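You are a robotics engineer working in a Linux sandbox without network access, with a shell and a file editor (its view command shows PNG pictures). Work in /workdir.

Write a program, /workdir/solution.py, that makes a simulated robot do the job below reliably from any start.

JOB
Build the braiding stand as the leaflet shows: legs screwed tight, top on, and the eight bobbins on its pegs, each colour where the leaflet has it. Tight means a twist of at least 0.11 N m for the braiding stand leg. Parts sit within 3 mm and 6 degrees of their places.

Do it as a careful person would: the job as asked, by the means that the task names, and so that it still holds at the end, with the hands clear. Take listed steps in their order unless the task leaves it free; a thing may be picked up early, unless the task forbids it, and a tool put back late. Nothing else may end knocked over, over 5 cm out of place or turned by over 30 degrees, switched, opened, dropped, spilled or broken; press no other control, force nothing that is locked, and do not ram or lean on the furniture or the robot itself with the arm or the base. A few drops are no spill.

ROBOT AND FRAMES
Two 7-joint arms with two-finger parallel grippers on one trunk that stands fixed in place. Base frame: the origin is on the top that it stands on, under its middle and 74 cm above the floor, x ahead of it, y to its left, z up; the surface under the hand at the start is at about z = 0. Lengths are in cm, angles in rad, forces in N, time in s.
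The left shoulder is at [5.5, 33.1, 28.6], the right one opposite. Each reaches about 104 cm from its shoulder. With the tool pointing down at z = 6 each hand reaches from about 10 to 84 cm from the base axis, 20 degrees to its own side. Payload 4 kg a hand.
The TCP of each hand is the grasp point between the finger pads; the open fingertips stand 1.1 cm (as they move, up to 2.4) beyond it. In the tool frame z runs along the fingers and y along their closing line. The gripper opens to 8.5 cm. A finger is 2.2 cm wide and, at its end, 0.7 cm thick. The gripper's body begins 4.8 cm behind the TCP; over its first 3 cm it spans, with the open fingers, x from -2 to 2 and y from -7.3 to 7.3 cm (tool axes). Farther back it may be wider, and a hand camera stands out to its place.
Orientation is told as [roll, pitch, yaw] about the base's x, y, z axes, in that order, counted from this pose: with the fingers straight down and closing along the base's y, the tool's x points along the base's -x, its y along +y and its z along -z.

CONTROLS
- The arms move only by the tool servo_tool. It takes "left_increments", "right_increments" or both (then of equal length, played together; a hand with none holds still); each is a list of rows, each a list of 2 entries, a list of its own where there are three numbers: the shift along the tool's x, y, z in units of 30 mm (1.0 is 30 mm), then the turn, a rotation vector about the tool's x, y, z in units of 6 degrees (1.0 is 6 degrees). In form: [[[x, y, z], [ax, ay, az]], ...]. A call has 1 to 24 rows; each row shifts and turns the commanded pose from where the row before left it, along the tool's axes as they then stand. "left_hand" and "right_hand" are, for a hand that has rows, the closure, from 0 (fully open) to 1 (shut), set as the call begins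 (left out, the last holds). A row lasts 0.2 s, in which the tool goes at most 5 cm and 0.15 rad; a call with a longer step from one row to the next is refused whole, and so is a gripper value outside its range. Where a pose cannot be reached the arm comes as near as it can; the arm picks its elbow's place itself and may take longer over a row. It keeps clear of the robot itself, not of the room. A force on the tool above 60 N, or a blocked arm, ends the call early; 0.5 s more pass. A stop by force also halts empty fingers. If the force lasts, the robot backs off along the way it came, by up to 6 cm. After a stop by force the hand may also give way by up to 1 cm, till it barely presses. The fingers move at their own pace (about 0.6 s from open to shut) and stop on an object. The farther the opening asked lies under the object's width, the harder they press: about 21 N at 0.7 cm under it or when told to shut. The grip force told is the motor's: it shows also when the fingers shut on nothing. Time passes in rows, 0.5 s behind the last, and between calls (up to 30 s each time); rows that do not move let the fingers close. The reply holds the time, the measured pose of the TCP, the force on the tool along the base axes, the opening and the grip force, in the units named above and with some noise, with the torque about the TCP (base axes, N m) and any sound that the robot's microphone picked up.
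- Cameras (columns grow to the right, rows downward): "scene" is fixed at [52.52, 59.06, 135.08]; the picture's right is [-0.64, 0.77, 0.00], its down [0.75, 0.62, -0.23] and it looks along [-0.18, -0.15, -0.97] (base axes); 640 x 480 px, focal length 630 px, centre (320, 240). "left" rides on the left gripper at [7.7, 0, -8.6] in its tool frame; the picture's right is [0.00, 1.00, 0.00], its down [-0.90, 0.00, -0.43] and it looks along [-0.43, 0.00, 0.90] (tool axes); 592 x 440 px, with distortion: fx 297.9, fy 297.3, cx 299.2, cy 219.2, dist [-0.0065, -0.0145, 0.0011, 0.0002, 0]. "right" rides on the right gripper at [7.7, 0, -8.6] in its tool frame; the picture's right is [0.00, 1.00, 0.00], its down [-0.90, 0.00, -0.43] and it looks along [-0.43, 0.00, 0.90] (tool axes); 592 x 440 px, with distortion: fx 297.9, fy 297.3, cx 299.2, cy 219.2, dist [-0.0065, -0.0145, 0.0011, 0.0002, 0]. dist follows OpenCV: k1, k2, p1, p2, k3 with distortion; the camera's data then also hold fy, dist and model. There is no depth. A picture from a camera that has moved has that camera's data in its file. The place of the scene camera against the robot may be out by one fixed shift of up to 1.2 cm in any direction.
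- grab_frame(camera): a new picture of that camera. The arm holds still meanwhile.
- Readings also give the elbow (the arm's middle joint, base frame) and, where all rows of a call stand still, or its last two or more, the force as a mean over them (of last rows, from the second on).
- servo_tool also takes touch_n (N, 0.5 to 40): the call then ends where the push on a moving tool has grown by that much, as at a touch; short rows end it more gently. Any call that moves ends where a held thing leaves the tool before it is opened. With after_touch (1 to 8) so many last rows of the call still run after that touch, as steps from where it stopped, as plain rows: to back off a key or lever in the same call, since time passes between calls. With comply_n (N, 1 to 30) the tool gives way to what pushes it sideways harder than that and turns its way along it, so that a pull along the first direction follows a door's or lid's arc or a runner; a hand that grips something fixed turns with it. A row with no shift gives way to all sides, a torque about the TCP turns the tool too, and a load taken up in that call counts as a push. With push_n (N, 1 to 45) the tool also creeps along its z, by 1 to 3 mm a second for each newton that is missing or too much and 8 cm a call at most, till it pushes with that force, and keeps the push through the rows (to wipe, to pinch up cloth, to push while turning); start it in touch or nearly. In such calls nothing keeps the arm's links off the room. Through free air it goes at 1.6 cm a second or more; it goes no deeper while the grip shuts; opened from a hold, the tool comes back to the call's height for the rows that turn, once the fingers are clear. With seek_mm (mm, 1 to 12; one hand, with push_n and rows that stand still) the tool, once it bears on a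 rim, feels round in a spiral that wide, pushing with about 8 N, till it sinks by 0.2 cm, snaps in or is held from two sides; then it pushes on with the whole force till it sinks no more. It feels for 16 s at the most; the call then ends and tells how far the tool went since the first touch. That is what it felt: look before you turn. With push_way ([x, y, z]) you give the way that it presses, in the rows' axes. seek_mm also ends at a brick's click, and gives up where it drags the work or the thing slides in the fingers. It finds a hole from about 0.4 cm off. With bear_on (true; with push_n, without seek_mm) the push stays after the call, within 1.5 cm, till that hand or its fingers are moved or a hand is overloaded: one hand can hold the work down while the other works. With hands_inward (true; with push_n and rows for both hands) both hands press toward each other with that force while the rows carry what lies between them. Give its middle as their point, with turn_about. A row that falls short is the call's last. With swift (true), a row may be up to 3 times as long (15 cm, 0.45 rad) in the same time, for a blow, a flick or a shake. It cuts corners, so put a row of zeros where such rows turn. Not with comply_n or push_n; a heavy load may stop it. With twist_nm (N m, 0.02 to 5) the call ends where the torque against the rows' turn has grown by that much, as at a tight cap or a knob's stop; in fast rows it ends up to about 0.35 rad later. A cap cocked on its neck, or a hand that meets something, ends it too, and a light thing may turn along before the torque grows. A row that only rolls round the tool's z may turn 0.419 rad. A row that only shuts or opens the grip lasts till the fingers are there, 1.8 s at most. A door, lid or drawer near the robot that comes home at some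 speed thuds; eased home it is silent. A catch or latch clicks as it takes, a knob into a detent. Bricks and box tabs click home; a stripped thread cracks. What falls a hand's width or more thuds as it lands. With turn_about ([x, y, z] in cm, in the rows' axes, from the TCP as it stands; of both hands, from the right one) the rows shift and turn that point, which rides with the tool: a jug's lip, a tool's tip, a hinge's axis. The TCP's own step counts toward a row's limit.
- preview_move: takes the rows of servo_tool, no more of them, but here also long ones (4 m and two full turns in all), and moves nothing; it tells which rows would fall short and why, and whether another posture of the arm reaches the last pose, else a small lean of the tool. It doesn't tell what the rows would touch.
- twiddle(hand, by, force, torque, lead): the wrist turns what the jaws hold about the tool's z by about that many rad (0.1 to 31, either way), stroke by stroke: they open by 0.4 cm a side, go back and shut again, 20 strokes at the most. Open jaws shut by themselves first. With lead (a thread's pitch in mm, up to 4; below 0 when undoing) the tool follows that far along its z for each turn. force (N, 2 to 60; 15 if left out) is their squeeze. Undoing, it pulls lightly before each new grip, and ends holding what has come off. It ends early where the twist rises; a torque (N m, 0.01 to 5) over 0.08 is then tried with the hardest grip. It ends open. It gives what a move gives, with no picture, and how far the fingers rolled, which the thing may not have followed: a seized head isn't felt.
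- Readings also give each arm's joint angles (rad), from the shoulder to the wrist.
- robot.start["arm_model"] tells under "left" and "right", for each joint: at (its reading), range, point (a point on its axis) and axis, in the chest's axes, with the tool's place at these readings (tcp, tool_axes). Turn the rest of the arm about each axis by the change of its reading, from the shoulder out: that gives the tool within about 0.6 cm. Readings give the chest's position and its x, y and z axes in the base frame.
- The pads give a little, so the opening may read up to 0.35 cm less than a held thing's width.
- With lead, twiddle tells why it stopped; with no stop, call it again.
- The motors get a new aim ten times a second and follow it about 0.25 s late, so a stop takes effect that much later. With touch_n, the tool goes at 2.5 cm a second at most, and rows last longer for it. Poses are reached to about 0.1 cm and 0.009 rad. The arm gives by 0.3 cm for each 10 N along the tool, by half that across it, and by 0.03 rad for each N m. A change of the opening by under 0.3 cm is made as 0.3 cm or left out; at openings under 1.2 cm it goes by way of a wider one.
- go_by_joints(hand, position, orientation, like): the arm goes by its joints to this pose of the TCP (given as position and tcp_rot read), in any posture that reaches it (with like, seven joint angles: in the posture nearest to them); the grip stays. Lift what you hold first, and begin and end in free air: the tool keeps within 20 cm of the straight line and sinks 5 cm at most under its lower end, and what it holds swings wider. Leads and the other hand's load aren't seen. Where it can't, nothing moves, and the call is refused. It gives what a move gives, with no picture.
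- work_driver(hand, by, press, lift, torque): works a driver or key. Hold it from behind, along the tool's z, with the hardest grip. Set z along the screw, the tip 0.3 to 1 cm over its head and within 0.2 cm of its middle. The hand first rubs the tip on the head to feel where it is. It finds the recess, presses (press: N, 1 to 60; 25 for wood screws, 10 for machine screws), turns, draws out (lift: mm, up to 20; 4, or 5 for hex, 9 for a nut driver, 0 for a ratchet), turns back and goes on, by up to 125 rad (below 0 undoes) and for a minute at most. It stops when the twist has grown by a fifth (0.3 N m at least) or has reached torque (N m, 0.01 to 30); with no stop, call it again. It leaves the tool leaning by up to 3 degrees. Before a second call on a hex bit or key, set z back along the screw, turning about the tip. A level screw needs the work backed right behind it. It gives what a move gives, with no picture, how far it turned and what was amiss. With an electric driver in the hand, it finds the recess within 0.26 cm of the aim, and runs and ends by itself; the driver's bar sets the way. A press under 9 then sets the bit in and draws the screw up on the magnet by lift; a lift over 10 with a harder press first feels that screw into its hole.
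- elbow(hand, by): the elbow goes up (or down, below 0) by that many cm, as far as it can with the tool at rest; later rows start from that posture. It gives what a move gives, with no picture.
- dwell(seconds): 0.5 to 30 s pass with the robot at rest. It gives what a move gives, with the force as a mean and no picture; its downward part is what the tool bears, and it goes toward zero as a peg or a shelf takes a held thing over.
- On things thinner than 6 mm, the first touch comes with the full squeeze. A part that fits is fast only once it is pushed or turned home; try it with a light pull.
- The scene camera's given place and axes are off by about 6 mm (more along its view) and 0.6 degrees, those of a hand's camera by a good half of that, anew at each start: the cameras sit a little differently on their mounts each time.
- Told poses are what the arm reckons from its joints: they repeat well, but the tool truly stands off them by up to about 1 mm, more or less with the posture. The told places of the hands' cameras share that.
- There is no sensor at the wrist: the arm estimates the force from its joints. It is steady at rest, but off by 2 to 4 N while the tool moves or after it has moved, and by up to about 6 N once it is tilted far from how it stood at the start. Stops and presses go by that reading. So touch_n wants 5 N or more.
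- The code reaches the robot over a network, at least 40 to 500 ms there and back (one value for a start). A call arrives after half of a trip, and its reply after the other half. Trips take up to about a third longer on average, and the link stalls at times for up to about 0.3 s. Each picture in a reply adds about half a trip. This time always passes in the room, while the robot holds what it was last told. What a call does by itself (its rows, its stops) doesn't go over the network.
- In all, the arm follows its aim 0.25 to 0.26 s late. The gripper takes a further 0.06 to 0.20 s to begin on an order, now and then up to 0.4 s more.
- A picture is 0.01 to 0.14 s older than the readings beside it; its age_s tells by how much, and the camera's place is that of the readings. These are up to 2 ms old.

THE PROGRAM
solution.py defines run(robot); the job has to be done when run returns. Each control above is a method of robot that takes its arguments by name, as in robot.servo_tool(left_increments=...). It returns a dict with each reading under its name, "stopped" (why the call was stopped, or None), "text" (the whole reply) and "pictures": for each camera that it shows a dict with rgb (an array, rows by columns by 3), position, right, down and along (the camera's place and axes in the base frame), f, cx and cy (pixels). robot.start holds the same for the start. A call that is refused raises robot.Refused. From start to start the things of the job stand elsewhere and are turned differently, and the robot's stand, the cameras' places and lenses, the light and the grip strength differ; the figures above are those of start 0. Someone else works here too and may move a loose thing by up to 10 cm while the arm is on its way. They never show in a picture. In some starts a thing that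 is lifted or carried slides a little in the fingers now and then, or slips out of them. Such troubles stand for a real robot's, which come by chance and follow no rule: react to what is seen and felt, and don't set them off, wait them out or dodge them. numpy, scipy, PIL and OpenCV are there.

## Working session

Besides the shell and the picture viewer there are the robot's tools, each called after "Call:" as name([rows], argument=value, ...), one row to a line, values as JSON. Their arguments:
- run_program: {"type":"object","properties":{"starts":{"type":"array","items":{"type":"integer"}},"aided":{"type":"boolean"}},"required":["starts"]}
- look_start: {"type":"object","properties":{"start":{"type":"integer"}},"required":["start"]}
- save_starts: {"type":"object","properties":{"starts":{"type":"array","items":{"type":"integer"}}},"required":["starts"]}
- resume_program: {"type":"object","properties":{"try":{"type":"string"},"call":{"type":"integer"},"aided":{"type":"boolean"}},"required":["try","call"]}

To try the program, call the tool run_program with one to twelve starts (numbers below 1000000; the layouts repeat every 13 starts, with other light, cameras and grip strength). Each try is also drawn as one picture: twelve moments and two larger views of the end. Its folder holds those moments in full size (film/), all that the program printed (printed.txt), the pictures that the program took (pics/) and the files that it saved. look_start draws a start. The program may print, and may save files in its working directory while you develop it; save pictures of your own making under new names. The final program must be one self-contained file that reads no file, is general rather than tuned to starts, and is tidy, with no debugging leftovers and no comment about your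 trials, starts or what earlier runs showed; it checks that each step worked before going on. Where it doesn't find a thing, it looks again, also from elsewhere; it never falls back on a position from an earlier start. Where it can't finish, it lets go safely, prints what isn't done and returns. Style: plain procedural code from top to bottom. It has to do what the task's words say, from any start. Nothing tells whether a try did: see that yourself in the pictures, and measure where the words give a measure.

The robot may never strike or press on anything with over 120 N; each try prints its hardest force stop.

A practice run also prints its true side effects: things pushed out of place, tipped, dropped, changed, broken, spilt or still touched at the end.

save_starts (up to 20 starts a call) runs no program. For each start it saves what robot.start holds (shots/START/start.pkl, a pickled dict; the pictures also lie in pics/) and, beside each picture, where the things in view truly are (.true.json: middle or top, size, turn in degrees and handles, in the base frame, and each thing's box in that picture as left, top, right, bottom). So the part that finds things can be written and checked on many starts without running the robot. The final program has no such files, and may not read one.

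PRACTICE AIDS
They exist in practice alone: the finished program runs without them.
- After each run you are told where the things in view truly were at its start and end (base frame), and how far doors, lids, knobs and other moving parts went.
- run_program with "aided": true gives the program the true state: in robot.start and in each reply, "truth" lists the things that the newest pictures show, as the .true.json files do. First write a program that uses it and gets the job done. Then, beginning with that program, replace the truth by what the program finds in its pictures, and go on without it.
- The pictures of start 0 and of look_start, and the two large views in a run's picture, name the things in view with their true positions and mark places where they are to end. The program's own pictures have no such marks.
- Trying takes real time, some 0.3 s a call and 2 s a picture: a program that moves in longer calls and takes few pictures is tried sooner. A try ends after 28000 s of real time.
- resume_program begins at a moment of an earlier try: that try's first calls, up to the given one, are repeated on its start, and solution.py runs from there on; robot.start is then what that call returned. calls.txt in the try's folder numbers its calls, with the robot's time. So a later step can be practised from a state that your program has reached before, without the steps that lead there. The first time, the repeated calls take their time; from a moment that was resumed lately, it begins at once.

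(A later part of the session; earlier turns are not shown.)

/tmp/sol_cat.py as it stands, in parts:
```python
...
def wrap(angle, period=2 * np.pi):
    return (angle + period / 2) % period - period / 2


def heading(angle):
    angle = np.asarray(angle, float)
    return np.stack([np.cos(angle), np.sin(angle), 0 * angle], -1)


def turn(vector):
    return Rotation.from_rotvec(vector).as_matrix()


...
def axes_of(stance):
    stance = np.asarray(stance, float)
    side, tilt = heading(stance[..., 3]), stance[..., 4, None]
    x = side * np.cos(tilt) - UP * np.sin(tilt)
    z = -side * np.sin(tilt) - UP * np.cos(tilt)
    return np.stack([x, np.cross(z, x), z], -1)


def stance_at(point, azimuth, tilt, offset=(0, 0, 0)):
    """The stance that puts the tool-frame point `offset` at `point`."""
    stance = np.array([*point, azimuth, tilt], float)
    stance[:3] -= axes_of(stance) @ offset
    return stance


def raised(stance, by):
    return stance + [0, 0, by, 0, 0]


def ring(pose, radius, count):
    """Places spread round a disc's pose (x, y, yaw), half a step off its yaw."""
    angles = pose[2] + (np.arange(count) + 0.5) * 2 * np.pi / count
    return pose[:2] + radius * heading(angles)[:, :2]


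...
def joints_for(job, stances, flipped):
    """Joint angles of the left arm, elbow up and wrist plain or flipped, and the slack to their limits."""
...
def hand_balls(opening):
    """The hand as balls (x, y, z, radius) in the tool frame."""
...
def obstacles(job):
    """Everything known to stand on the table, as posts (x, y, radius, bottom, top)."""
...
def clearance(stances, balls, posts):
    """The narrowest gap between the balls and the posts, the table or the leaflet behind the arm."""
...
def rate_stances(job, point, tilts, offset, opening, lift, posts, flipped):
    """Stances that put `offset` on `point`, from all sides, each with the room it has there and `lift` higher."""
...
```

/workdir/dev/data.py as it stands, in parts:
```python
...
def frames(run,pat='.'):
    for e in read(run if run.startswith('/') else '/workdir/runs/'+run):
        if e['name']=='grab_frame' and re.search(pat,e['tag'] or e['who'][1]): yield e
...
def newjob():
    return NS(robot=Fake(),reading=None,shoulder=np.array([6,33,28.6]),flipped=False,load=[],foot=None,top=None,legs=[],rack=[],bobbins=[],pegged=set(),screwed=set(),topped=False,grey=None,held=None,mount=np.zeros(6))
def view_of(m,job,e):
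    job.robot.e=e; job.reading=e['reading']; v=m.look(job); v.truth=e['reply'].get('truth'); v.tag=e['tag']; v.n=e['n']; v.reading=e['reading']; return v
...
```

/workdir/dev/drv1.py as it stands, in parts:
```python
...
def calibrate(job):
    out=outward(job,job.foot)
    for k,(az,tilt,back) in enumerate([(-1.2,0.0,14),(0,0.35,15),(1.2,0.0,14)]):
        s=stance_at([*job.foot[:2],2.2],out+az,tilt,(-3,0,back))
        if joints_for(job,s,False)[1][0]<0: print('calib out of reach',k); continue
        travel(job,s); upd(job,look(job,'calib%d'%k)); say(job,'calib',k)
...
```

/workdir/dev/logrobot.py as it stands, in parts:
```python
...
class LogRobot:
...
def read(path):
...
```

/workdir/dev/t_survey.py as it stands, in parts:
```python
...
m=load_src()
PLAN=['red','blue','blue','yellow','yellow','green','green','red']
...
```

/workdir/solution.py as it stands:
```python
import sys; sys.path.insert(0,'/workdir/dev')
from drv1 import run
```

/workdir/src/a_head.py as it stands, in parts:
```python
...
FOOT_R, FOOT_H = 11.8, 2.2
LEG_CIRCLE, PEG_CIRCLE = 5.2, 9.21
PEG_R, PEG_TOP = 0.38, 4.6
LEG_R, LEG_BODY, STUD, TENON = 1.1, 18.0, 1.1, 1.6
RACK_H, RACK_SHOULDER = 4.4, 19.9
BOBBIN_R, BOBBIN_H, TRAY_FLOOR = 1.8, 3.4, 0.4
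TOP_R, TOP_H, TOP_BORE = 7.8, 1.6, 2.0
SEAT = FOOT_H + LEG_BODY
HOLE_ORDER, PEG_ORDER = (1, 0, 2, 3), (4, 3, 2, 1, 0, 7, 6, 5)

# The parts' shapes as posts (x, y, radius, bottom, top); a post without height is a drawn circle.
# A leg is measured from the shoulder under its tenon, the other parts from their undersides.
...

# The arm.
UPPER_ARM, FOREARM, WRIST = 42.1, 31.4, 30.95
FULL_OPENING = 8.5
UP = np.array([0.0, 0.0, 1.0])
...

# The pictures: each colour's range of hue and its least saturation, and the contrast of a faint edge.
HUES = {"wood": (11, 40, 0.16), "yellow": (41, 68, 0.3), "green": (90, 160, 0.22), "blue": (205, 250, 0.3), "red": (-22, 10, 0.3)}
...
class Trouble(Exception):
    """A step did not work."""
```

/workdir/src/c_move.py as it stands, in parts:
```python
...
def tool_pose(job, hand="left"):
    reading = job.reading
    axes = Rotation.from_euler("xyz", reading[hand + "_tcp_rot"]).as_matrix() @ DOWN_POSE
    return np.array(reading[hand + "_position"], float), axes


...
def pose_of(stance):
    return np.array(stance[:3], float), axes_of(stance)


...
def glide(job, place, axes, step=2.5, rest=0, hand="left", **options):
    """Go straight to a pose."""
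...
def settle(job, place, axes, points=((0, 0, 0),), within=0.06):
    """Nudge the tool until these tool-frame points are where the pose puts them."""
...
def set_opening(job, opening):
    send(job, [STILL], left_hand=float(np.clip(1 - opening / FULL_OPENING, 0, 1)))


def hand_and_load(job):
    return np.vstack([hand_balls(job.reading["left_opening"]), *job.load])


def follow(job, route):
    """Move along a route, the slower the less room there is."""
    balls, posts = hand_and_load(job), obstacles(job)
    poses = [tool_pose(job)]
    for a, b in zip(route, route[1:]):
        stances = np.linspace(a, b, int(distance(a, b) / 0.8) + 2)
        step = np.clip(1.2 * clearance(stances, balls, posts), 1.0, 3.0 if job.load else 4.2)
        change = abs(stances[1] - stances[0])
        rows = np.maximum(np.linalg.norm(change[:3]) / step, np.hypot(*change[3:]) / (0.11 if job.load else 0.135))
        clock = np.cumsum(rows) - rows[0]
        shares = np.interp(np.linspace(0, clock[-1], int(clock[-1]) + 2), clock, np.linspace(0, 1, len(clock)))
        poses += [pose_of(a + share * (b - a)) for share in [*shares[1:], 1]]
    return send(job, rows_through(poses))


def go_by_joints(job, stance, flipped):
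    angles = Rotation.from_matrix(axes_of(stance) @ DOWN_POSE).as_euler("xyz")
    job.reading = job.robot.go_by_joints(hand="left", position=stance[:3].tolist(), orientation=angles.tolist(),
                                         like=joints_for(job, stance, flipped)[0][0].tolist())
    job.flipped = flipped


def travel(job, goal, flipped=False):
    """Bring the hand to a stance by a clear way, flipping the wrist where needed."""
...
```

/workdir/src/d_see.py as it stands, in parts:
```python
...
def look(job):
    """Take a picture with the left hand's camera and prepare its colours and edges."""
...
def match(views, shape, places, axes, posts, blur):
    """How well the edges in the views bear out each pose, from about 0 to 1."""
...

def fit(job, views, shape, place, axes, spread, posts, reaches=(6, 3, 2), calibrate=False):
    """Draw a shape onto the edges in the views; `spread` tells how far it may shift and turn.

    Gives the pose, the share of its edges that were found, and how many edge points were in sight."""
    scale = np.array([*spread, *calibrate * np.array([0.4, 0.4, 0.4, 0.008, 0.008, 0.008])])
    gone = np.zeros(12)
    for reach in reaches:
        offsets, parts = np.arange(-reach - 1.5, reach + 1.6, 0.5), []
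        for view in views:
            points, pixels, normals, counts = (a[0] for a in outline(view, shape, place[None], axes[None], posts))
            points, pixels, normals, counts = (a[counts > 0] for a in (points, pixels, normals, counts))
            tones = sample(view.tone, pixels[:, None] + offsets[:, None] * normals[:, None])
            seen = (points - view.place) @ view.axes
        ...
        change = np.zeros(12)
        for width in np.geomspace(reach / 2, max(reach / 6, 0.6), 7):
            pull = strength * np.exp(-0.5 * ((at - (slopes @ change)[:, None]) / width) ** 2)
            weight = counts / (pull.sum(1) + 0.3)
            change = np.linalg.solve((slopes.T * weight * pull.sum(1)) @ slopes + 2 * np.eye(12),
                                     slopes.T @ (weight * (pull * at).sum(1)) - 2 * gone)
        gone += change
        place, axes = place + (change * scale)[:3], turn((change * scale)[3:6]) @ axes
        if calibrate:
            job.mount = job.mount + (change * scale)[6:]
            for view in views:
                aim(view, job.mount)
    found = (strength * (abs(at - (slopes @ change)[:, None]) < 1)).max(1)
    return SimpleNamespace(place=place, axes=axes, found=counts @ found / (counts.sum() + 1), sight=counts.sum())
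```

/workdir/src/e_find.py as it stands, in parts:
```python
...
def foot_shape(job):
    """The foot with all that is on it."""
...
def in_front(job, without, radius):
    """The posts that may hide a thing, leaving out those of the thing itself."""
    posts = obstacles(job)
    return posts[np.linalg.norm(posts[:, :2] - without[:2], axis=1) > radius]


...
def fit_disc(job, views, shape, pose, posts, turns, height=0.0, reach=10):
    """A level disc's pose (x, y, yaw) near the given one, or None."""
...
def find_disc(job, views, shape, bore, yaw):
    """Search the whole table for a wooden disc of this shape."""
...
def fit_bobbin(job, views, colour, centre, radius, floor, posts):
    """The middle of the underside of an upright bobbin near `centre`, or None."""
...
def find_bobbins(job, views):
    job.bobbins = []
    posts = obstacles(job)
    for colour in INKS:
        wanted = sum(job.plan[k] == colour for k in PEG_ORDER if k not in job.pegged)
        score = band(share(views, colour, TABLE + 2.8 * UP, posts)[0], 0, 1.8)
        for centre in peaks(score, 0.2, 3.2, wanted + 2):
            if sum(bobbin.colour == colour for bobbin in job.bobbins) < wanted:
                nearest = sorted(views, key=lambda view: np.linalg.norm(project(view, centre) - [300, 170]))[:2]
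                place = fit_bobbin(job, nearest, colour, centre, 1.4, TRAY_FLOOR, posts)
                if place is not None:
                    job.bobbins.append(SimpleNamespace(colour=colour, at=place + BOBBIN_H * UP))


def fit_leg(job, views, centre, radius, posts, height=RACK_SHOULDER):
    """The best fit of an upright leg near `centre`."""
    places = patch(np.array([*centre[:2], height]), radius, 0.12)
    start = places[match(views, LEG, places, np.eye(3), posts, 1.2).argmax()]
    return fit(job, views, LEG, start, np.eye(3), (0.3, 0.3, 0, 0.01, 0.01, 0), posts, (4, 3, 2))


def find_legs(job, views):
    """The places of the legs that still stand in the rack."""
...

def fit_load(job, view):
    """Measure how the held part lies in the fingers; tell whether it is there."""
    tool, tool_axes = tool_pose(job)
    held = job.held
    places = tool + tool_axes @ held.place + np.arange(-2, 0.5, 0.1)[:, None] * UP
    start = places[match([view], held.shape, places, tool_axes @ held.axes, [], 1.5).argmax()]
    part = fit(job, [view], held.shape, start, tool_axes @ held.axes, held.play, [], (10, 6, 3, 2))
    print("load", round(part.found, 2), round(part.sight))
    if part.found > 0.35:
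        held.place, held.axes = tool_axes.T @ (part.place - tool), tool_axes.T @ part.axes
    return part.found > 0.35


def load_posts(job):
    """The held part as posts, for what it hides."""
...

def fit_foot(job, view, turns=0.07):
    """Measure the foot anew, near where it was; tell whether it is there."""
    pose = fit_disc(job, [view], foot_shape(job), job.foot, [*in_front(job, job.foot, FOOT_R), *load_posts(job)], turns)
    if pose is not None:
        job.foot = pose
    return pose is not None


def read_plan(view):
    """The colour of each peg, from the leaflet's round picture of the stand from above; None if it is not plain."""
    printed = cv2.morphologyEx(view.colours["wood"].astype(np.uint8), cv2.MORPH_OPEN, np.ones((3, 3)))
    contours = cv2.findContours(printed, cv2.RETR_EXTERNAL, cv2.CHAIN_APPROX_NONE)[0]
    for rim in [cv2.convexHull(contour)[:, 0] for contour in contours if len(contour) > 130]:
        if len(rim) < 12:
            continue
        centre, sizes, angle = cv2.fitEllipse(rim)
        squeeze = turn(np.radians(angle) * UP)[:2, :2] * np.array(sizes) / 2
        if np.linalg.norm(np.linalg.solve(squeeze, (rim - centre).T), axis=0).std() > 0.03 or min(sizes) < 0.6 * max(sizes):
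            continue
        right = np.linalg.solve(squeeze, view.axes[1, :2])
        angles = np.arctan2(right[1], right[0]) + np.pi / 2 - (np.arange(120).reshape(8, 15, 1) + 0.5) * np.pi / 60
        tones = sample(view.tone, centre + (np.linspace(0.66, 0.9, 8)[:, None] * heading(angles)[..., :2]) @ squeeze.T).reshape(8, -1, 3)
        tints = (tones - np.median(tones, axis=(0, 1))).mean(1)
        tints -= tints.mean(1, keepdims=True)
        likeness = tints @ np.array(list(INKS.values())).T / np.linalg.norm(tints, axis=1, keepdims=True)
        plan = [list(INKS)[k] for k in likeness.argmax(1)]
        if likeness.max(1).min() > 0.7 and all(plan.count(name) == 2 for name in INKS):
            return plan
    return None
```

```bash
cd /workdir; python - <<'E'
s=open('src/c_move.py').read()
s=s.replace('''def hand_and_load(job):
    return np.vstack([hand_balls(job.reading["left_opening"]), *job.load])
''','''def load_pose(job):
    place, axes = tool_pose(job)
    return place + axes @ job.held.place, axes @ job.held.axes


def hand_and_load(job):
    balls = hand_balls(job.reading["left_opening"])
    if job.held is None:
        return balls
    load = job.held.part.balls
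    return np.vstack([balls, np.column_stack([job.held.place + load[:, :3] @ job.held.axes.T, load[:, 3]])])


def shift(job, way, step=1.5, **options):
    """Move the tool straight without turning it."""
    place, axes = tool_pose(job)
    return glide(job, place + way, axes, step, **options)
''').replace("if job.load else","if job.held else")
open('src/c_move.py','w').write(s)

s=open('src/a_head.py').read()
a=s.index("# The parts' shapes"); b=s.index("# The arm.")
s=s[:a]+'''# The parts. A shape is a set of posts (x, y, radius, bottom, top), where one without height is a drawn circle.
# The balls (x, y, z, radius) are the room that a part takes up, its play is how it may shift and tilt in the fingers.
# A leg is measured from the shoulder under its tenon, the other parts from their undersides.
LEG = SimpleNamespace(
    name="leg", width=2.2, end=-LEG_BODY - STUD, play=(0.2, 0.2, 0.3, 0.01, 0.01, 0),
    shape=np.array([(0, 0, 1.09, -17.9, -0.1), (0, 0, 0.5, 0, 1.39), (0, 0, 0.32, 1.6, 1.6)]),
    balls=np.array([(0, 0, z, 1.2) for z in np.linspace(-17.9, 0.5, 14)]))
BOBBIN = SimpleNamespace(
    name="bobbin", width=3.6, end=0, play=(0.2, 0.2, 0.3, 0.02, 0.02, 0),
    shape=np.array([(0, 0, 1.8, 2.95, 3.15), (0, 0, 1.6, 0.5, 2.9), (0, 0, 1.8, 0.25, 0.45)]
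                   + [(0, 0, radius, 3.37, 3.37) for radius in (1.38, 0.65, 0.4)]),
    balls=np.array([(0, 0, 1.2, 1.9), (0, 0, 2.2, 1.9)]))
TOP = SimpleNamespace(
    name="top", width=5.9, end=0, play=(0.3, 0.3, 0.3, 0.02, 0.02, 0.02),
    shape=np.array([(0, 0, 7.78, 0.3, 1.45), (0, 0, 2.57, 1.58, 1.58)]
                   + [(x, y, 0.53, 1.58, 1.58) for x in (-3.677, 3.677) for y in (-3.677, 3.677)]),
    balls=np.array([(r * np.cos(a), r * np.sin(a), 0.8, 1.6) for r in (3, 6.6) for a in np.arange(0, 6.2, 0.39)]))

'''+s[b:]
s=s.replace('''# The pictures:''','''# The grips: the leg's height, the bobbin's place between the pads and its height, the top's distance and height.
LEG_GRIP = 18.5
PINCH, BOBBIN_GRIP = (0, 0, 1.6), 2.1
BOBBIN_TILTS = np.radians([-64, -58, -52, -46, -40, -34, -28])
TOP_GRIP, TOP_GRIP_Z = 4.73, 2.2

# Where the hand looks from: (bearing from the shoulder in degrees, reach, height), and stances before the leaflet.
LOOKOUTS = [(65, 27, 32), (10, 25, 32), (-45, 25, 36), (-78, 23, 36), (-22, 33, 33), (40, 36, 32), (85, 32, 30), (-62, 34, 37)]
READING_STANCES = [(14, 53, 23, 0.15, 0.75), (17, 48, 26, 0.0, 0.7), (14, 58, 22, 0.45, 0.8)]

# The pictures:''')
open('src/a_head.py','w').write(s)

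import re
s=open('src/e_find.py').read()
s=re.sub(r'\b(LEG|BOBBIN|TOP)\b(?!_)',r'\1.shape',s)
s=re.sub(r'(\n\s+print\(.*)',r'\1  # dev',s)
a=s.index("def fit_load"); b=s.index("def fit_foot")
s=s[:a]+'''def fit_load(job, view):
    """Measure how the held part lies in the fingers; tell whether it is there."""
    part, (place, axes) = job.held.part, load_pose(job)
    places = place + np.arange(-2, 0.5, 0.1)[:, None] * UP
    load = fit(job, [view], part.shape, places[match([view], part.shape, places, axes, [], 1.5).argmax()], axes, part.play, [], (10, 6, 3, 2))
    print("load", round(load.found, 2), round(load.sight), (load.place - place).round(2), np.degrees(load.axes[:2, 2]).round(1))  # dev
    if load.found > 0.35:
        tool, tool_axes = tool_pose(job)
        job.held.place, job.held.axes = tool_axes.T @ (load.place - tool), tool_axes.T @ load.axes
    return load.found > 0.35


'''+s[b:]
s=s.replace('''    pose = fit_disc(job, [view], foot_shape(job), job.foot, [*in_front(job, job.foot, FOOT_R), *load_posts(job)], turns)
''','''    posts = list(in_front(job, job.foot, FOOT_R))
    if job.held:
        x, y, z = load_pose(job)[0]
        posts += list(job.held.part.shape + [x, y, 0.1, z, z])
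    pose = fit_disc(job, [view], foot_shape(job), job.foot, posts, turns)
''')
s=s.replace('''def read_plan''','''def calibrate(job, views):
    """Work out how the camera truly sits on the hand from views of the foot from several sides."""
    foot = fit(job, views, foot_shape(job), np.array([*job.foot[:2], 0]), turn(job.foot[2] * UP), (1, 1, 0, 0, 0, 0.1),
               in_front(job, job.foot, FOOT_R), (14, 10, 6, 4, 3, 2, 2), with_mount=True)
    print("calibrate", round(foot.found, 2), job.mount.round(3))  # dev
    job.foot = np.array([*foot.place[:2], np.arctan2(foot.axes[1, 0], foot.axes[0, 0])])
    if foot.found < 0.45:
        raise Trouble("the views of the foot do not agree")


def read_plan''')
open('src/e_find.py','w').write(s)
s=open('src/d_see.py').read()
s=s.replace("calibrate=False","with_mount=False").replace("*calibrate *","*with_mount *").replace("if calibrate:","if with_mount:")
open('src/d_see.py','w').write(s)
E
cat > src/f_steps.py <<'E'
# ---------------------------------------------------------------- getting ready

def outward(job, place):
    return np.arctan2(place[1] - job.shoulder[1], place[0] - job.shoulder[0])


def supposing(job, **changes):
    return SimpleNamespace(**{**vars(job), **changes})


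def park_right_hand(job):
    place, axes = tool_pose(job, "right")
    for goal in ([*place[:2], max(place[2], 36)], [35, -30, 42]):
        if not glide(job, np.array(goal, float), axes, step=4, hand="right"):
            raise Trouble("the right hand cannot get out of the way")


def read_leaflet(job):
    for stance in READING_STANCES:
        travel(job, np.array(stance))
        job.plan = read_plan(look(job))
        if job.plan:
            return
    raise Trouble("the leaflet cannot be read")


def take_stock(job, views):
    """Find all that is still needed in these views; give the name of what is missing, or None."""
    foot = find_disc(job, views if job.mount.any() else views[1:2] + views[4:5], foot_shape(job), 0, 0.0 if job.foot is None else job.foot[2])
    if foot is None:
        return "foot"
    job.foot = foot
    if not job.mount.any():
        calibrate(job, views)
    job.top = None if job.topped else find_disc(job, views, TOP.shape, TOP_BORE + 0.8, 0.0)
    find_legs(job, views)
    if len(job.legs) == 4 or any(min(np.linalg.norm(leg - job.rack, axis=1)) > 1 for leg in job.legs if job.rack):
        job.rack = list(job.legs)
    find_bobbins(job, views)
    print("stock", job.foot.round(2), job.top, np.round(job.legs, 1).tolist(), [(b.colour, b.at.round(1).tolist()) for b in job.bobbins])  # dev
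    if len(job.legs) + len(job.screwed) < 4:
        return "leg"
    if len(job.bobbins) + len(job.pegged) < 8:
        return "bobbin"
    return "top" if job.top is None and not job.topped else None


def survey(job):
    """Look over the table from above, from more places if something is missing."""
    views = []
    set_opening(job, FULL_OPENING)
    for degrees, reach, height in LOOKOUTS:
        bearing = np.radians(degrees)
        travel(job, np.array([*(job.shoulder + reach * heading(bearing))[:2], height, bearing, 0]))
        views.append(look(job))
        if len(views) in (4, 6, 8):
            missing = take_stock(job, views)
            if missing is None:
                return views
    raise Trouble("cannot find a " + missing)


def get_bearings(job):
    """Find all parts, then put the camera right with close views of the foot."""
    views = survey(job)
    for side, tilt, back in ((-1.2, 0.0, 14), (0, 0.35, 15), (1.2, 0.0, 14)):
        stance = stance_at([*job.foot[:2], FOOT_H], outward(job, job.foot) + side, tilt, (-3, 0, back))
        if joints_for(job, stance, False)[1][0] > 0 and clearance(stance, hand_and_load(job), obstacles(job))[0] > 1:
            travel(job, stance)
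            views.append(look(job))
    calibrate(job, views)


def make_room(job):
    """Draw the foot a little away from the arm if the hand could not get at its rear pegs."""
    def worth(move):
        then = supposing(job, foot=job.foot + move[0] * heading(job.foot[2] + move[1]), legs=[], screwed={0, 1, 2, 3})
        room = min(peg_stances(then, peg, BOBBIN_TILTS[1:5])[1].max(initial=-5) for peg in (3, 4))
        others = [(job.top[:2], TOP_R + 0.5)] + [(bobbin.at[:2], 5.0) for bobbin in job.bobbins]
        nudge = max(min(FOOT_R + size, np.linalg.norm(at - job.foot[:2])) - np.linalg.norm(at - then.foot[:2]) for at, size in others)
        return min(room, 0.6) - 0.03 * move[0] - 0.2 * max(nudge, 0)

    length, side = max([(0, 0)] + [(length, side) for length in (2, 3.5) for side in (np.pi / 8, -np.pi / 8)], key=worth)
    print("pull", length, side)  # dev
    if not length:
        return
    way = heading(job.foot[2] + side)
    stance = np.array([*(job.foot + PEG_CIRCLE * way)[:2], PEG_TOP + 0.7, job.foot[2] + side, 0])
    set_opening(job, 3)
    travel(job, raised(stance, 4))
    see_foot(job)
    stance[:2] = job.foot[:2] + PEG_CIRCLE * way[:2]
    reach(job, stance)
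    set_opening(job, 0)
    shift(job, length * way, step=0.6, rest=1)
    set_opening(job, 3)
    shift(job, 6 * UP, step=2.5)
    job.foot = job.foot + (length - 0.4) * way
    see_foot(job, 0.2)


# ---------------------------------------------------------------- picking and placing

def see_foot(job, turns=0.07):
    view = look(job)
    if job.held and not fit_load(job, view):
        raise Trouble(f"the {job.held.part.name} is not in the fingers as it was")
    if not fit_foot(job, view, turns):
        raise Trouble("the foot is not where it was")
    return view


def reach(job, stance):
    """Go the last, short way to a grip."""
    if not glide(job, *pose_of(stance), step=1.3):
        raise Trouble("something is in the way of the fingers")
    settle(job, *pose_of(stance), within=0.08)


def holding(job):
    return job.held is not None and abs(job.reading["left_opening"] - job.held.part.width) < 0.35


def grip(job, part, place, axes, lift):
    """Shut the fingers on the part that lies at this pose, and lift it."""
    set_opening(job, part.width - 0.8)
    tool, tool_axes = tool_pose(job)
    job.held = SimpleNamespace(part=part, place=tool_axes.T @ (place - tool), axes=tool_axes.T @ axes, home=(tool, tool_axes))
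    job.held.place[1] *= part is TOP
    if not (holding(job) and shift(job, lift * UP) and holding(job)):
        raise Trouble(f"the {part.name} did not come up with the hand")


def release(job, opening, lift):
    job.held = None
    set_opening(job, opening)
    shift(job, lift * UP, step=1.3)


def line_up(job, spot):
    """Measure foot and load anew, and bring the load upright to this spot in the foot's frame."""
    see_foot(job)
    part, (_, tool_axes), (_, axes) = job.held.part, tool_pose(job), load_pose(job)
    fix = np.cross(axes[:, 2], UP) * (0.5 if part is BOBBIN else 1)
    if part is TOP:
        fix = fix + wrap(job.foot[2] - np.arctan2(axes[1, 0], axes[0, 0]), np.pi / 2) * UP
    end = job.held.place + part.end * job.held.axes[:, 2]
    goal, tool_axes = [*job.foot[:2], 0] + turn(job.foot[2] * UP) @ spot, turn(fix) @ tool_axes
    settle(job, goal - tool_axes @ end, tool_axes, [end], within=0.04)


def insert(job, spot, mouth, depth, enough, force):
    """Lower the load's end through a `mouth` at that height, by `depth`; `enough` of that shows that it is in."""
    line_up(job, [*spot, mouth + 0.7])
    for miss in range(6):
        line_up(job, [*(spot + 0.12 * (miss > 1) * heading(1.7 * miss)[:2]), mouth + 0.5])
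        shift(job, -(depth + 0.7) * UP, step=0.4, touch_n=force)
        if not holding(job):
            raise Trouble(f"the {job.held.part.name} slipped out")
        sunk = mouth - load_pose(job)[0][2] - job.held.part.end
        print("sunk", round(sunk, 2), "of", depth, job.reading["left_contact_force"], bool(job.reading["stopped"]))  # dev
        if sunk > enough:
            return
        shift(job, (sunk + 0.8) * UP, step=0.6)
    raise Trouble(f"the {job.held.part.name} does not go in")


# ---------------------------------------------------------------- the legs

def pick_leg(job):
    options = []
    for leg in job.legs:
        others = [other for other in job.legs if other is not leg]
        stances, room = rate_stances(job, [*leg, LEG_GRIP], np.radians([0, 5, 10, 15, 20]), (0, 0, 0), 4.4, 7,
                                     obstacles(supposing(job, legs=others)), False)
        if len(stances):
            scores = room.clip(max=1) - 0.2 * abs(joints_for(job, stances, False)[0][:, 6]) - 1.5 * stances[:, 4] + 0.03 * leg[0]
            options.append((scores.max(), stances[scores.argmax()], others))
    if not options:
        raise Trouble("no leg is in reach")
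    _, stance, others = max(options, key=lambda option: option[0])
    set_opening(job, 4.4)
    shift(job, max(30 - tool_pose(job)[0][2], 0) * UP, step=4)
    go_by_joints(job, raised(stance, 11.5), False)
    glide(job, *pose_of(raised(stance, 7.5)))
    leg = fit_leg(job, [look(job)], stance, 0.8, obstacles(supposing(job, legs=others)))
    print("leg", round(leg.found, 2), (leg.place[:2] - stance[:2]).round(2), stance.round(2))  # dev
    if leg.found < 0.36:
        raise Trouble("the leg is not where it was")
    stance[:2] = (leg.place + (LEG_GRIP - RACK_SHOULDER) * leg.axes[:, 2])[:2]
    reach(job, stance)
    job.legs = others
    grip(job, LEG, np.array([*stance[:2], RACK_SHOULDER]), np.eye(3), 7)


def start_leg(job, hole):
    """Set the held leg into its insert and turn it in far enough to stand."""
    place, side = ring(job.foot, LEG_CIRCLE, 4)[hole], outward(job, job.foot)
    axis = job.held.axes[:, 2]
    travel(job, stance_at([*place, SEAT + 5], outward(job, place) + 0.5, np.arctan2(-axis[0], -axis[2]), job.held.place))
    insert(job, ring(np.zeros(3), LEG_CIRCLE, 4)[hole], FOOT_H, STUD - THREAD, 0.4, 6)
    (tool, axes), (place, _) = tool_pose(job), load_pose(job)
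    glide(job, place + turn(-UP) @ (tool - place) - 0.03 * UP, turn(-UP) @ axes)
    job.held = None
    job.screwed.add(hole)
    set_opening(job, 3.4)


def tighten_leg(job, hole):
    place = ring(job.foot, LEG_CIRCLE, 4)[hole]
    stance = np.array([*place, SEAT - 1.1, outward(job, place), 0])
    if np.linalg.norm(tool_pose(job)[0] - stance[:3]) > 3:
        set_opening(job, 3.4)
        travel(job, raised(stance, 7))
    reach(job, stance)
    for _ in range(4):
        job.reading = job.robot.twiddle(hand="left", by=22, torque=0.15, force=25, lead=10 * PITCH)
        print("twiddle", job.reading["text"].split("\n")[-3:], job.reading["left_position"])  # dev
        if job.reading["stopped"]:
            break
    tight = "torque asked for" in str(job.reading["stopped"])
    shift(job, 7 * UP, step=2.5)
    view = see_foot(job, 0.35)
    place = np.array([*ring(job.foot, LEG_CIRCLE, 4)[hole], SEAT + THREAD / 2])
    leg = fit(job, [view], LEG.shape, place, np.eye(3), (0.02, 0.02, 0.5, 0, 0, 0), in_front(job, place, LEG_R), (8, 4, 2))
    print("seat", round(leg.found, 2), (leg.place - place + THREAD / 2 * UP).round(2))  # dev
    if leg.found < 0.3:
        job.screwed.discard(hole)
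        raise Trouble("the leg does not stand in its insert")
    if not tight or leg.place[2] > SEAT + 0.25:
        raise Trouble("the leg is not tight yet")


def mount_leg(job, hole):
    if hole not in job.screwed:
        if job.held is None:
            pick_leg(job)
        start_leg(job, hole)
    tighten_leg(job, hole)


# ---------------------------------------------------------------- the bobbins

def peg_stances(job, peg, tilts):
    """The stances that hold a bobbin on this peg, reaching in between the legs, and their room."""
    point = [*ring(job.foot, PEG_CIRCLE, 8)[peg], FOOT_H + BOBBIN_GRIP]
    return rate_stances(job, point, tilts, PINCH, 4.2, 4, obstacles(job), True)


def merits(job, stances, room, side):
    joints, slack = joints_for(job, stances, True)
    return np.interp(room, [-5, 0.2, 0.5, 0.9], [-50, -1, 0, 0.5]) + slack.clip(max=0.3) + 0.2 * (joints[:, 4] * side > 0), joints


def wrist_side(job):
    return job.flipped * job.reading["left_joint angles"][4]


def plan_bobbin(job, bobbin, peg, side):
    """The best stance to take this bobbin for this peg, and its score."""
    ends, end_room = peg_stances(job, peg, BOBBIN_TILTS)
    rest = supposing(job, bobbins=[other for other in job.bobbins if other is not bobbin])
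    starts, start_room = rate_stances(job, bobbin.at - (BOBBIN_H - BOBBIN_GRIP) * UP, BOBBIN_TILTS, PINCH, 4.8, 4, obstacles(rest), True)
    if not len(ends) or not len(starts):
        return -200, None
    (end_merit, end_joints), (start_merit, start_joints) = merits(job, ends, end_room, side), merits(job, starts, start_room, 0)
    scores = (1.5 * end_merit - 0.3 * abs(ends[:, 4] + 0.75))[:, None] + start_merit - 0.05 * abs(end_joints[:, None] - start_joints).sum(2)
    scores -= 100 * (ends[:, 4, None] != starts[:, 4]) + 3 * (end_joints[:, 4, None] * start_joints[:, 4] < 0)
    return scores.max(), starts[scores.max(0).argmax()]


def pick_bobbin(job, peg):
    pair = [bobbin for bobbin in job.bobbins if bobbin.colour == job.plan[peg]]
    later = [k for k in PEG_ORDER if job.plan[k] == job.plan[peg] and k != peg and k not in job.pegged]
    plans = [plan_bobbin(job, bobbin, peg, wrist_side(job)) for bobbin in pair]
    totals = [score + sum(plan_bobbin(job, other, k, 0)[0] for other in pair if other is not bobbin for k in later)
              for bobbin, (score, _) in zip(pair, plans)]
    bobbin, (score, stance) = pair[np.argmax(totals)], plans[np.argmax(totals)]
    print("plan", peg, bobbin.colour, round(score, 2), stance)  # dev
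    if score < -10:
        raise Trouble("the hand cannot get at the bobbin")
    set_opening(job, 4.8)
    travel(job, raised(stance, 5), True)
    others = [other for other in job.bobbins if other is not bobbin]
    place = fit_bobbin(job, [look(job)], bobbin.colour, bobbin.at, 0.8, bobbin.at[2] - BOBBIN_H, obstacles(supposing(job, bobbins=others)))
    if place is None:
        raise Trouble("the bobbin is not where it was")
    reach(job, stance_at(place + BOBBIN_GRIP * UP, *stance[3:], PINCH))
    job.bobbins = others
    grip(job, BOBBIN, place, np.eye(3), 5)


def mount_bobbin(job, peg):
    if job.held is None:
        pick_bobbin(job, peg)
    axis = job.held.axes[:, 2]
    stances, room = peg_stances(job, peg, [np.arctan2(-axis[0], -axis[2])])
    if not len(stances) or room.max() < -0.3:
        raise Trouble("the hand cannot get at the peg")
    merit, joints = merits(job, stances, room, wrist_side(job))
    best = (1.5 * merit - 0.05 * abs(joints - job.reading["left_joint angles"]).sum(1)).argmax()
    print("peg", peg, stances[best].round(2), room[best].round(2))  # dev
    travel(job, raised(stances[best], 4), True)
    insert(job, ring(np.zeros(3), PEG_CIRCLE, 8)[peg], PEG_TOP, PEG_TOP - FOOT_H, 1.2, 9)
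    release(job, 4.2, 4.5)
    job.pegged.add(peg)
    view = see_foot(job)
    centre = ring(job.foot, PEG_CIRCLE, 8)[peg]
    place = fit_bobbin(job, [view], job.plan[peg], centre, 0.3, FOOT_H, in_front(job, centre, BOBBIN_R))
    if place is None or np.linalg.norm(place - [*centre, FOOT_H]) > 0.5:
        job.pegged.discard(peg)
        raise Trouble("the bobbin does not sit on its peg")


# ---------------------------------------------------------------- the top

def top_stances(pose, height):
    """The stances that hold the top at this pose by its wall, with one finger in the middle hole."""
    return np.array([[*(pose[:2] + TOP_GRIP * heading(angle)[:2]), height + TOP_GRIP_Z, angle + side, 0]
                     for side in (-np.pi / 2, np.pi / 2) for angle in pose[2] + np.arange(4) * np.pi / 2])


def ease(job, stances):
    joints, slack = joints_for(job, stances, False)
    room = clearance(raised(stances, 0.3), hand_balls(7.2), obstacles(supposing(job, top=None)))
    return 5 * slack.clip(max=0.3) - 0.15 * abs(joints[:, 6]) + 3 * room.clip(max=0.3)


def pick_top(job):
    set_opening(job, 7.2)
    choice = ease(job, top_stances(job.top, 0)).argmax()
    travel(job, raised(top_stances(job.top, 0)[choice], 5))
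    pose = fit_disc(job, [look(job)], TOP.shape, job.top, in_front(job, job.top, 1), 0.1, reach=14)
    if pose is None:
        raise Trouble("the top is not where it was")
    stance = top_stances(pose, 0)[choice]
    settle(job, *pose_of(raised(stance, 5)))
    reach(job, stance)
    job.top = None
    grip(job, TOP, np.array([*pose[:2], 0]), turn(pose[2] * UP), 4)


def mount_top(job, _):
    if job.held is None:
        pick_top(job)
    stances = top_stances(job.foot, SEAT + 3.8)
    stances = stances[np.linalg.norm((stances[:, :3] + axes_of(stances) @ job.held.place)[:, :2] - job.foot[:2], axis=1) < 3]
    travel(job, stances[ease(job, stances).argmax()])
    insert(job, np.zeros(2), SEAT + TENON, TENON, 1.2, 12)
    release(job, 7.2, 8)
    job.topped = True
    view = see_foot(job)
    top = fit(job, [view], TOP.shape, np.array([*job.foot[:2], SEAT]), turn(job.foot[2] * UP), TOP.play, [], (12, 6, 3, 2))
    print("seated", round(top.found, 2), (top.place - [*job.foot[:2], SEAT]).round(2), np.degrees(top.axes[:2, 2]).round(1))  # dev
    if top.found < 0.42 or np.linalg.norm(top.place - [*job.foot[:2], SEAT]) > 0.35:
        job.topped = False
        raise Trouble("the top does not sit on the legs")


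# ---------------------------------------------------------------- the job

def regroup(job):
    """After a step went wrong: get clear and see how things stand now."""
    if not holding(job):
        job.held = None
        set_opening(job, job.reading["left_opening"] + 1.2)
    shift(job, 3 * UP)
    if job.held is None:
        survey(job)


def run(robot):
    first_joint, second_joint = robot.start["arm_model"]["left"]["point"][:2]
    job = SimpleNamespace(
        robot=robot, reading=robot.start, shoulder=np.add(robot.start["chest position"], [*first_joint[:2], second_joint[2]]),
        flipped=False, held=None, grey=None, mount=np.zeros(6), plan=None,
        foot=None, top=None, legs=[], rack=[], bobbins=[], screwed=set(), pegged=set(), topped=False)
    steps = [(mount_leg, hole) for hole in HOLE_ORDER] + [(mount_bobbin, peg) for peg in PEG_ORDER] + [(mount_top, None)]
    try:
        park_right_hand(job)
        read_leaflet(job)
        get_bearings(job)
        make_room(job)
        for step, place in steps:
            for tries_left in (4, 3, 2, 1, 0):
                try:
                    print("==", step.__name__, place, job.reading["t"], flush=True)  # dev
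                    step(job, place)
                    break
                except Trouble as trouble:
                    print("Trying again:", trouble)
                    if not tries_left:
                        raise
                    regroup(job)
        travel(job, np.array([*(job.shoulder[:2] + [22, 20]), 38, 0.7, 0]))
        print("The braiding stand is built.")
    except Trouble as trouble:
        print("Not done:", trouble)
E
cat > dev/build.py <<'E'
import glob,sys,re
code=''.join(open(f).read().rstrip('\n')+'\n\n\n' for f in sorted(glob.glob('/workdir/src/*.py'))).rstrip('\n')+'\n'
mode=sys.argv[1] if len(sys.argv)>1 else 'dev'
if mode=='final':
    code=''.join(l for l in code.splitlines(True) if not l.rstrip().endswith('# dev'))
else:
    code+='''

_run=run
def run(robot):
    import sys,traceback; sys.path.insert(0,'/workdir/dev')
    import devrun; devrun.go(globals(),robot,%r)
'''%(sys.argv[2:],)
open('/workdir/solution.py','w').write(code); compile(code,'solution.py','exec'); print(len(code.splitlines()),'lines')
E
cat > dev/devrun.py <<'E'
import sys,traceback,time
from logrobot import LogRobot
def go(g,robot,args):
    real=sys.stdout; f=open('out.txt','w'); R=LogRobot(robot); R.max_calls=1100; R.max_wall=2700
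    class W:
        bol=True
        def write(s,t):
            if s.bol and t.strip(): f.write('[%d] '%R.n)
            f.write(t); s.bol=t.endswith('\n'); f.flush()
            if t.startswith(('Trying','Not done','The braid')): s.echo=True
            if getattr(s,'echo',0): real.write(t); s.echo=not s.bol
        def flush(s): pass
    sys.stdout=W()
    try:
        if args:
            import inject; inject.install(g,R,args)
        g['_run'](R)
    except BaseException: traceback.print_exc(file=f); real.write(traceback.format_exc()[-600:])
    finally: f.write('END t=%s calls=%d wall=%.0f\n'%(R.last['t'],R.n,time.time()-R.t0)); f.flush(); sys.stdout=real
E
python dev/build.py dev
```

```text
1124 lines
```

```bash
cd /workdir; python - <<'E'
s=open('src/f_steps.py').read()
s=s.replace('''        read_leaflet(job)
        get_bearings(job)
''','''        get_bearings(job)
        read_leaflet(job)
''')
s=s.replace('''    foot = find_disc(job, views if job.mount.any() else views[1:2] + views[4:5], foot_shape(job), 0, 0.0 if job.foot is None else job.foot[2])
    if foot is None:
        return "foot"
''','''    for some in [views] if job.mount.any() else [[view] for view in views]:
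        foot = find_disc(job, some, foot_shape(job), 0, 0.0 if job.foot is None else job.foot[2])
        if foot is not None:
            break
    else:
        return "foot"
''')
open('src/f_steps.py','w').write(s)
s=open('src/e_find.py').read()
s=s.replace("wanted = sum(job.plan[k] == colour for k in PEG_ORDER if k not in job.pegged)","wanted = 2 - sum(job.plan[peg] == colour for peg in job.pegged)")
open('src/e_find.py','w').write(s)
s=open('src/a_head.py').read()
s=s.replace("[(65, 27, 32), (10, 25, 32), (-45, 25, 36), (-78, 23, 36),","[(10, 25, 32), (-45, 25, 36), (-78, 23, 36), (62, 28, 32),")
open('src/a_head.py','w').write(s)
E
python dev/build.py dev; python -m pyflakes solution.py 2>&1 | head; cat > /tmp/replay.py <<'E'
# dry run with a kinematic stub, to catch plain programming errors before the simulator
import sys; sys.path.insert(0,'/workdir/dev')
from t_survey import *
job,V,T=None,None,None
with contextlib.redirect_stdout(io.StringIO()):
    job=newjob(); job.plan=PLAN; r='013_start200'; view_of(m,job,next(frames(r,'survey1'))); V=[view_of(m,job,e) for e in frames(r,'survey')]; V=[V[1],V[2],V[3],V[0]]
t0=time.time(); print(m.take_stock(job,V),time.time()-t0)
t0=time.time(); print(m.plan_bobbin(job,job.bobbins[0],4,0),time.time()-t0)
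print(m.ease(job,m.top_stances(job.top,0)).round(2))
E
python /tmp/replay.py | tail -5
```

```text
1127 lines
python3.13: No module named pyflakes
bobbin 0.77 240 1.0 [ 7.31 61.79  0.3 ]
stock [ 2.428e+01  3.325e+01 -2.000e-02] [34.51475246  7.35220024  0.3327329 ] [[16.9, 14.1], [10.5, 14.8], [16.3, 7.7], [9.9, 8.4]] [('yellow', [20.4, 59.6, 3.8]), ('yellow', [6.2, 55.3, 3.8]), ('blue', [13.9, 60.7, 3.8]), ('blue', [25.9, 52.0, 3.8]), ('red', [12.8, 54.2, 3.7]), ('red', [19.3, 53.1, 3.8]), ('green', [27.0, 58.5, 3.8]), ('green', [7.3, 61.8, 3.7])]
None 10.166744947433472
(np.float64(1.147293492604715), array([19.34019601, 60.02396027,  3.65865977,  5.93411946, -0.80285146])) 0.1517491340637207
[2.15 1.36 1.24 2.1  1.86 1.19 1.68 2.23]
```

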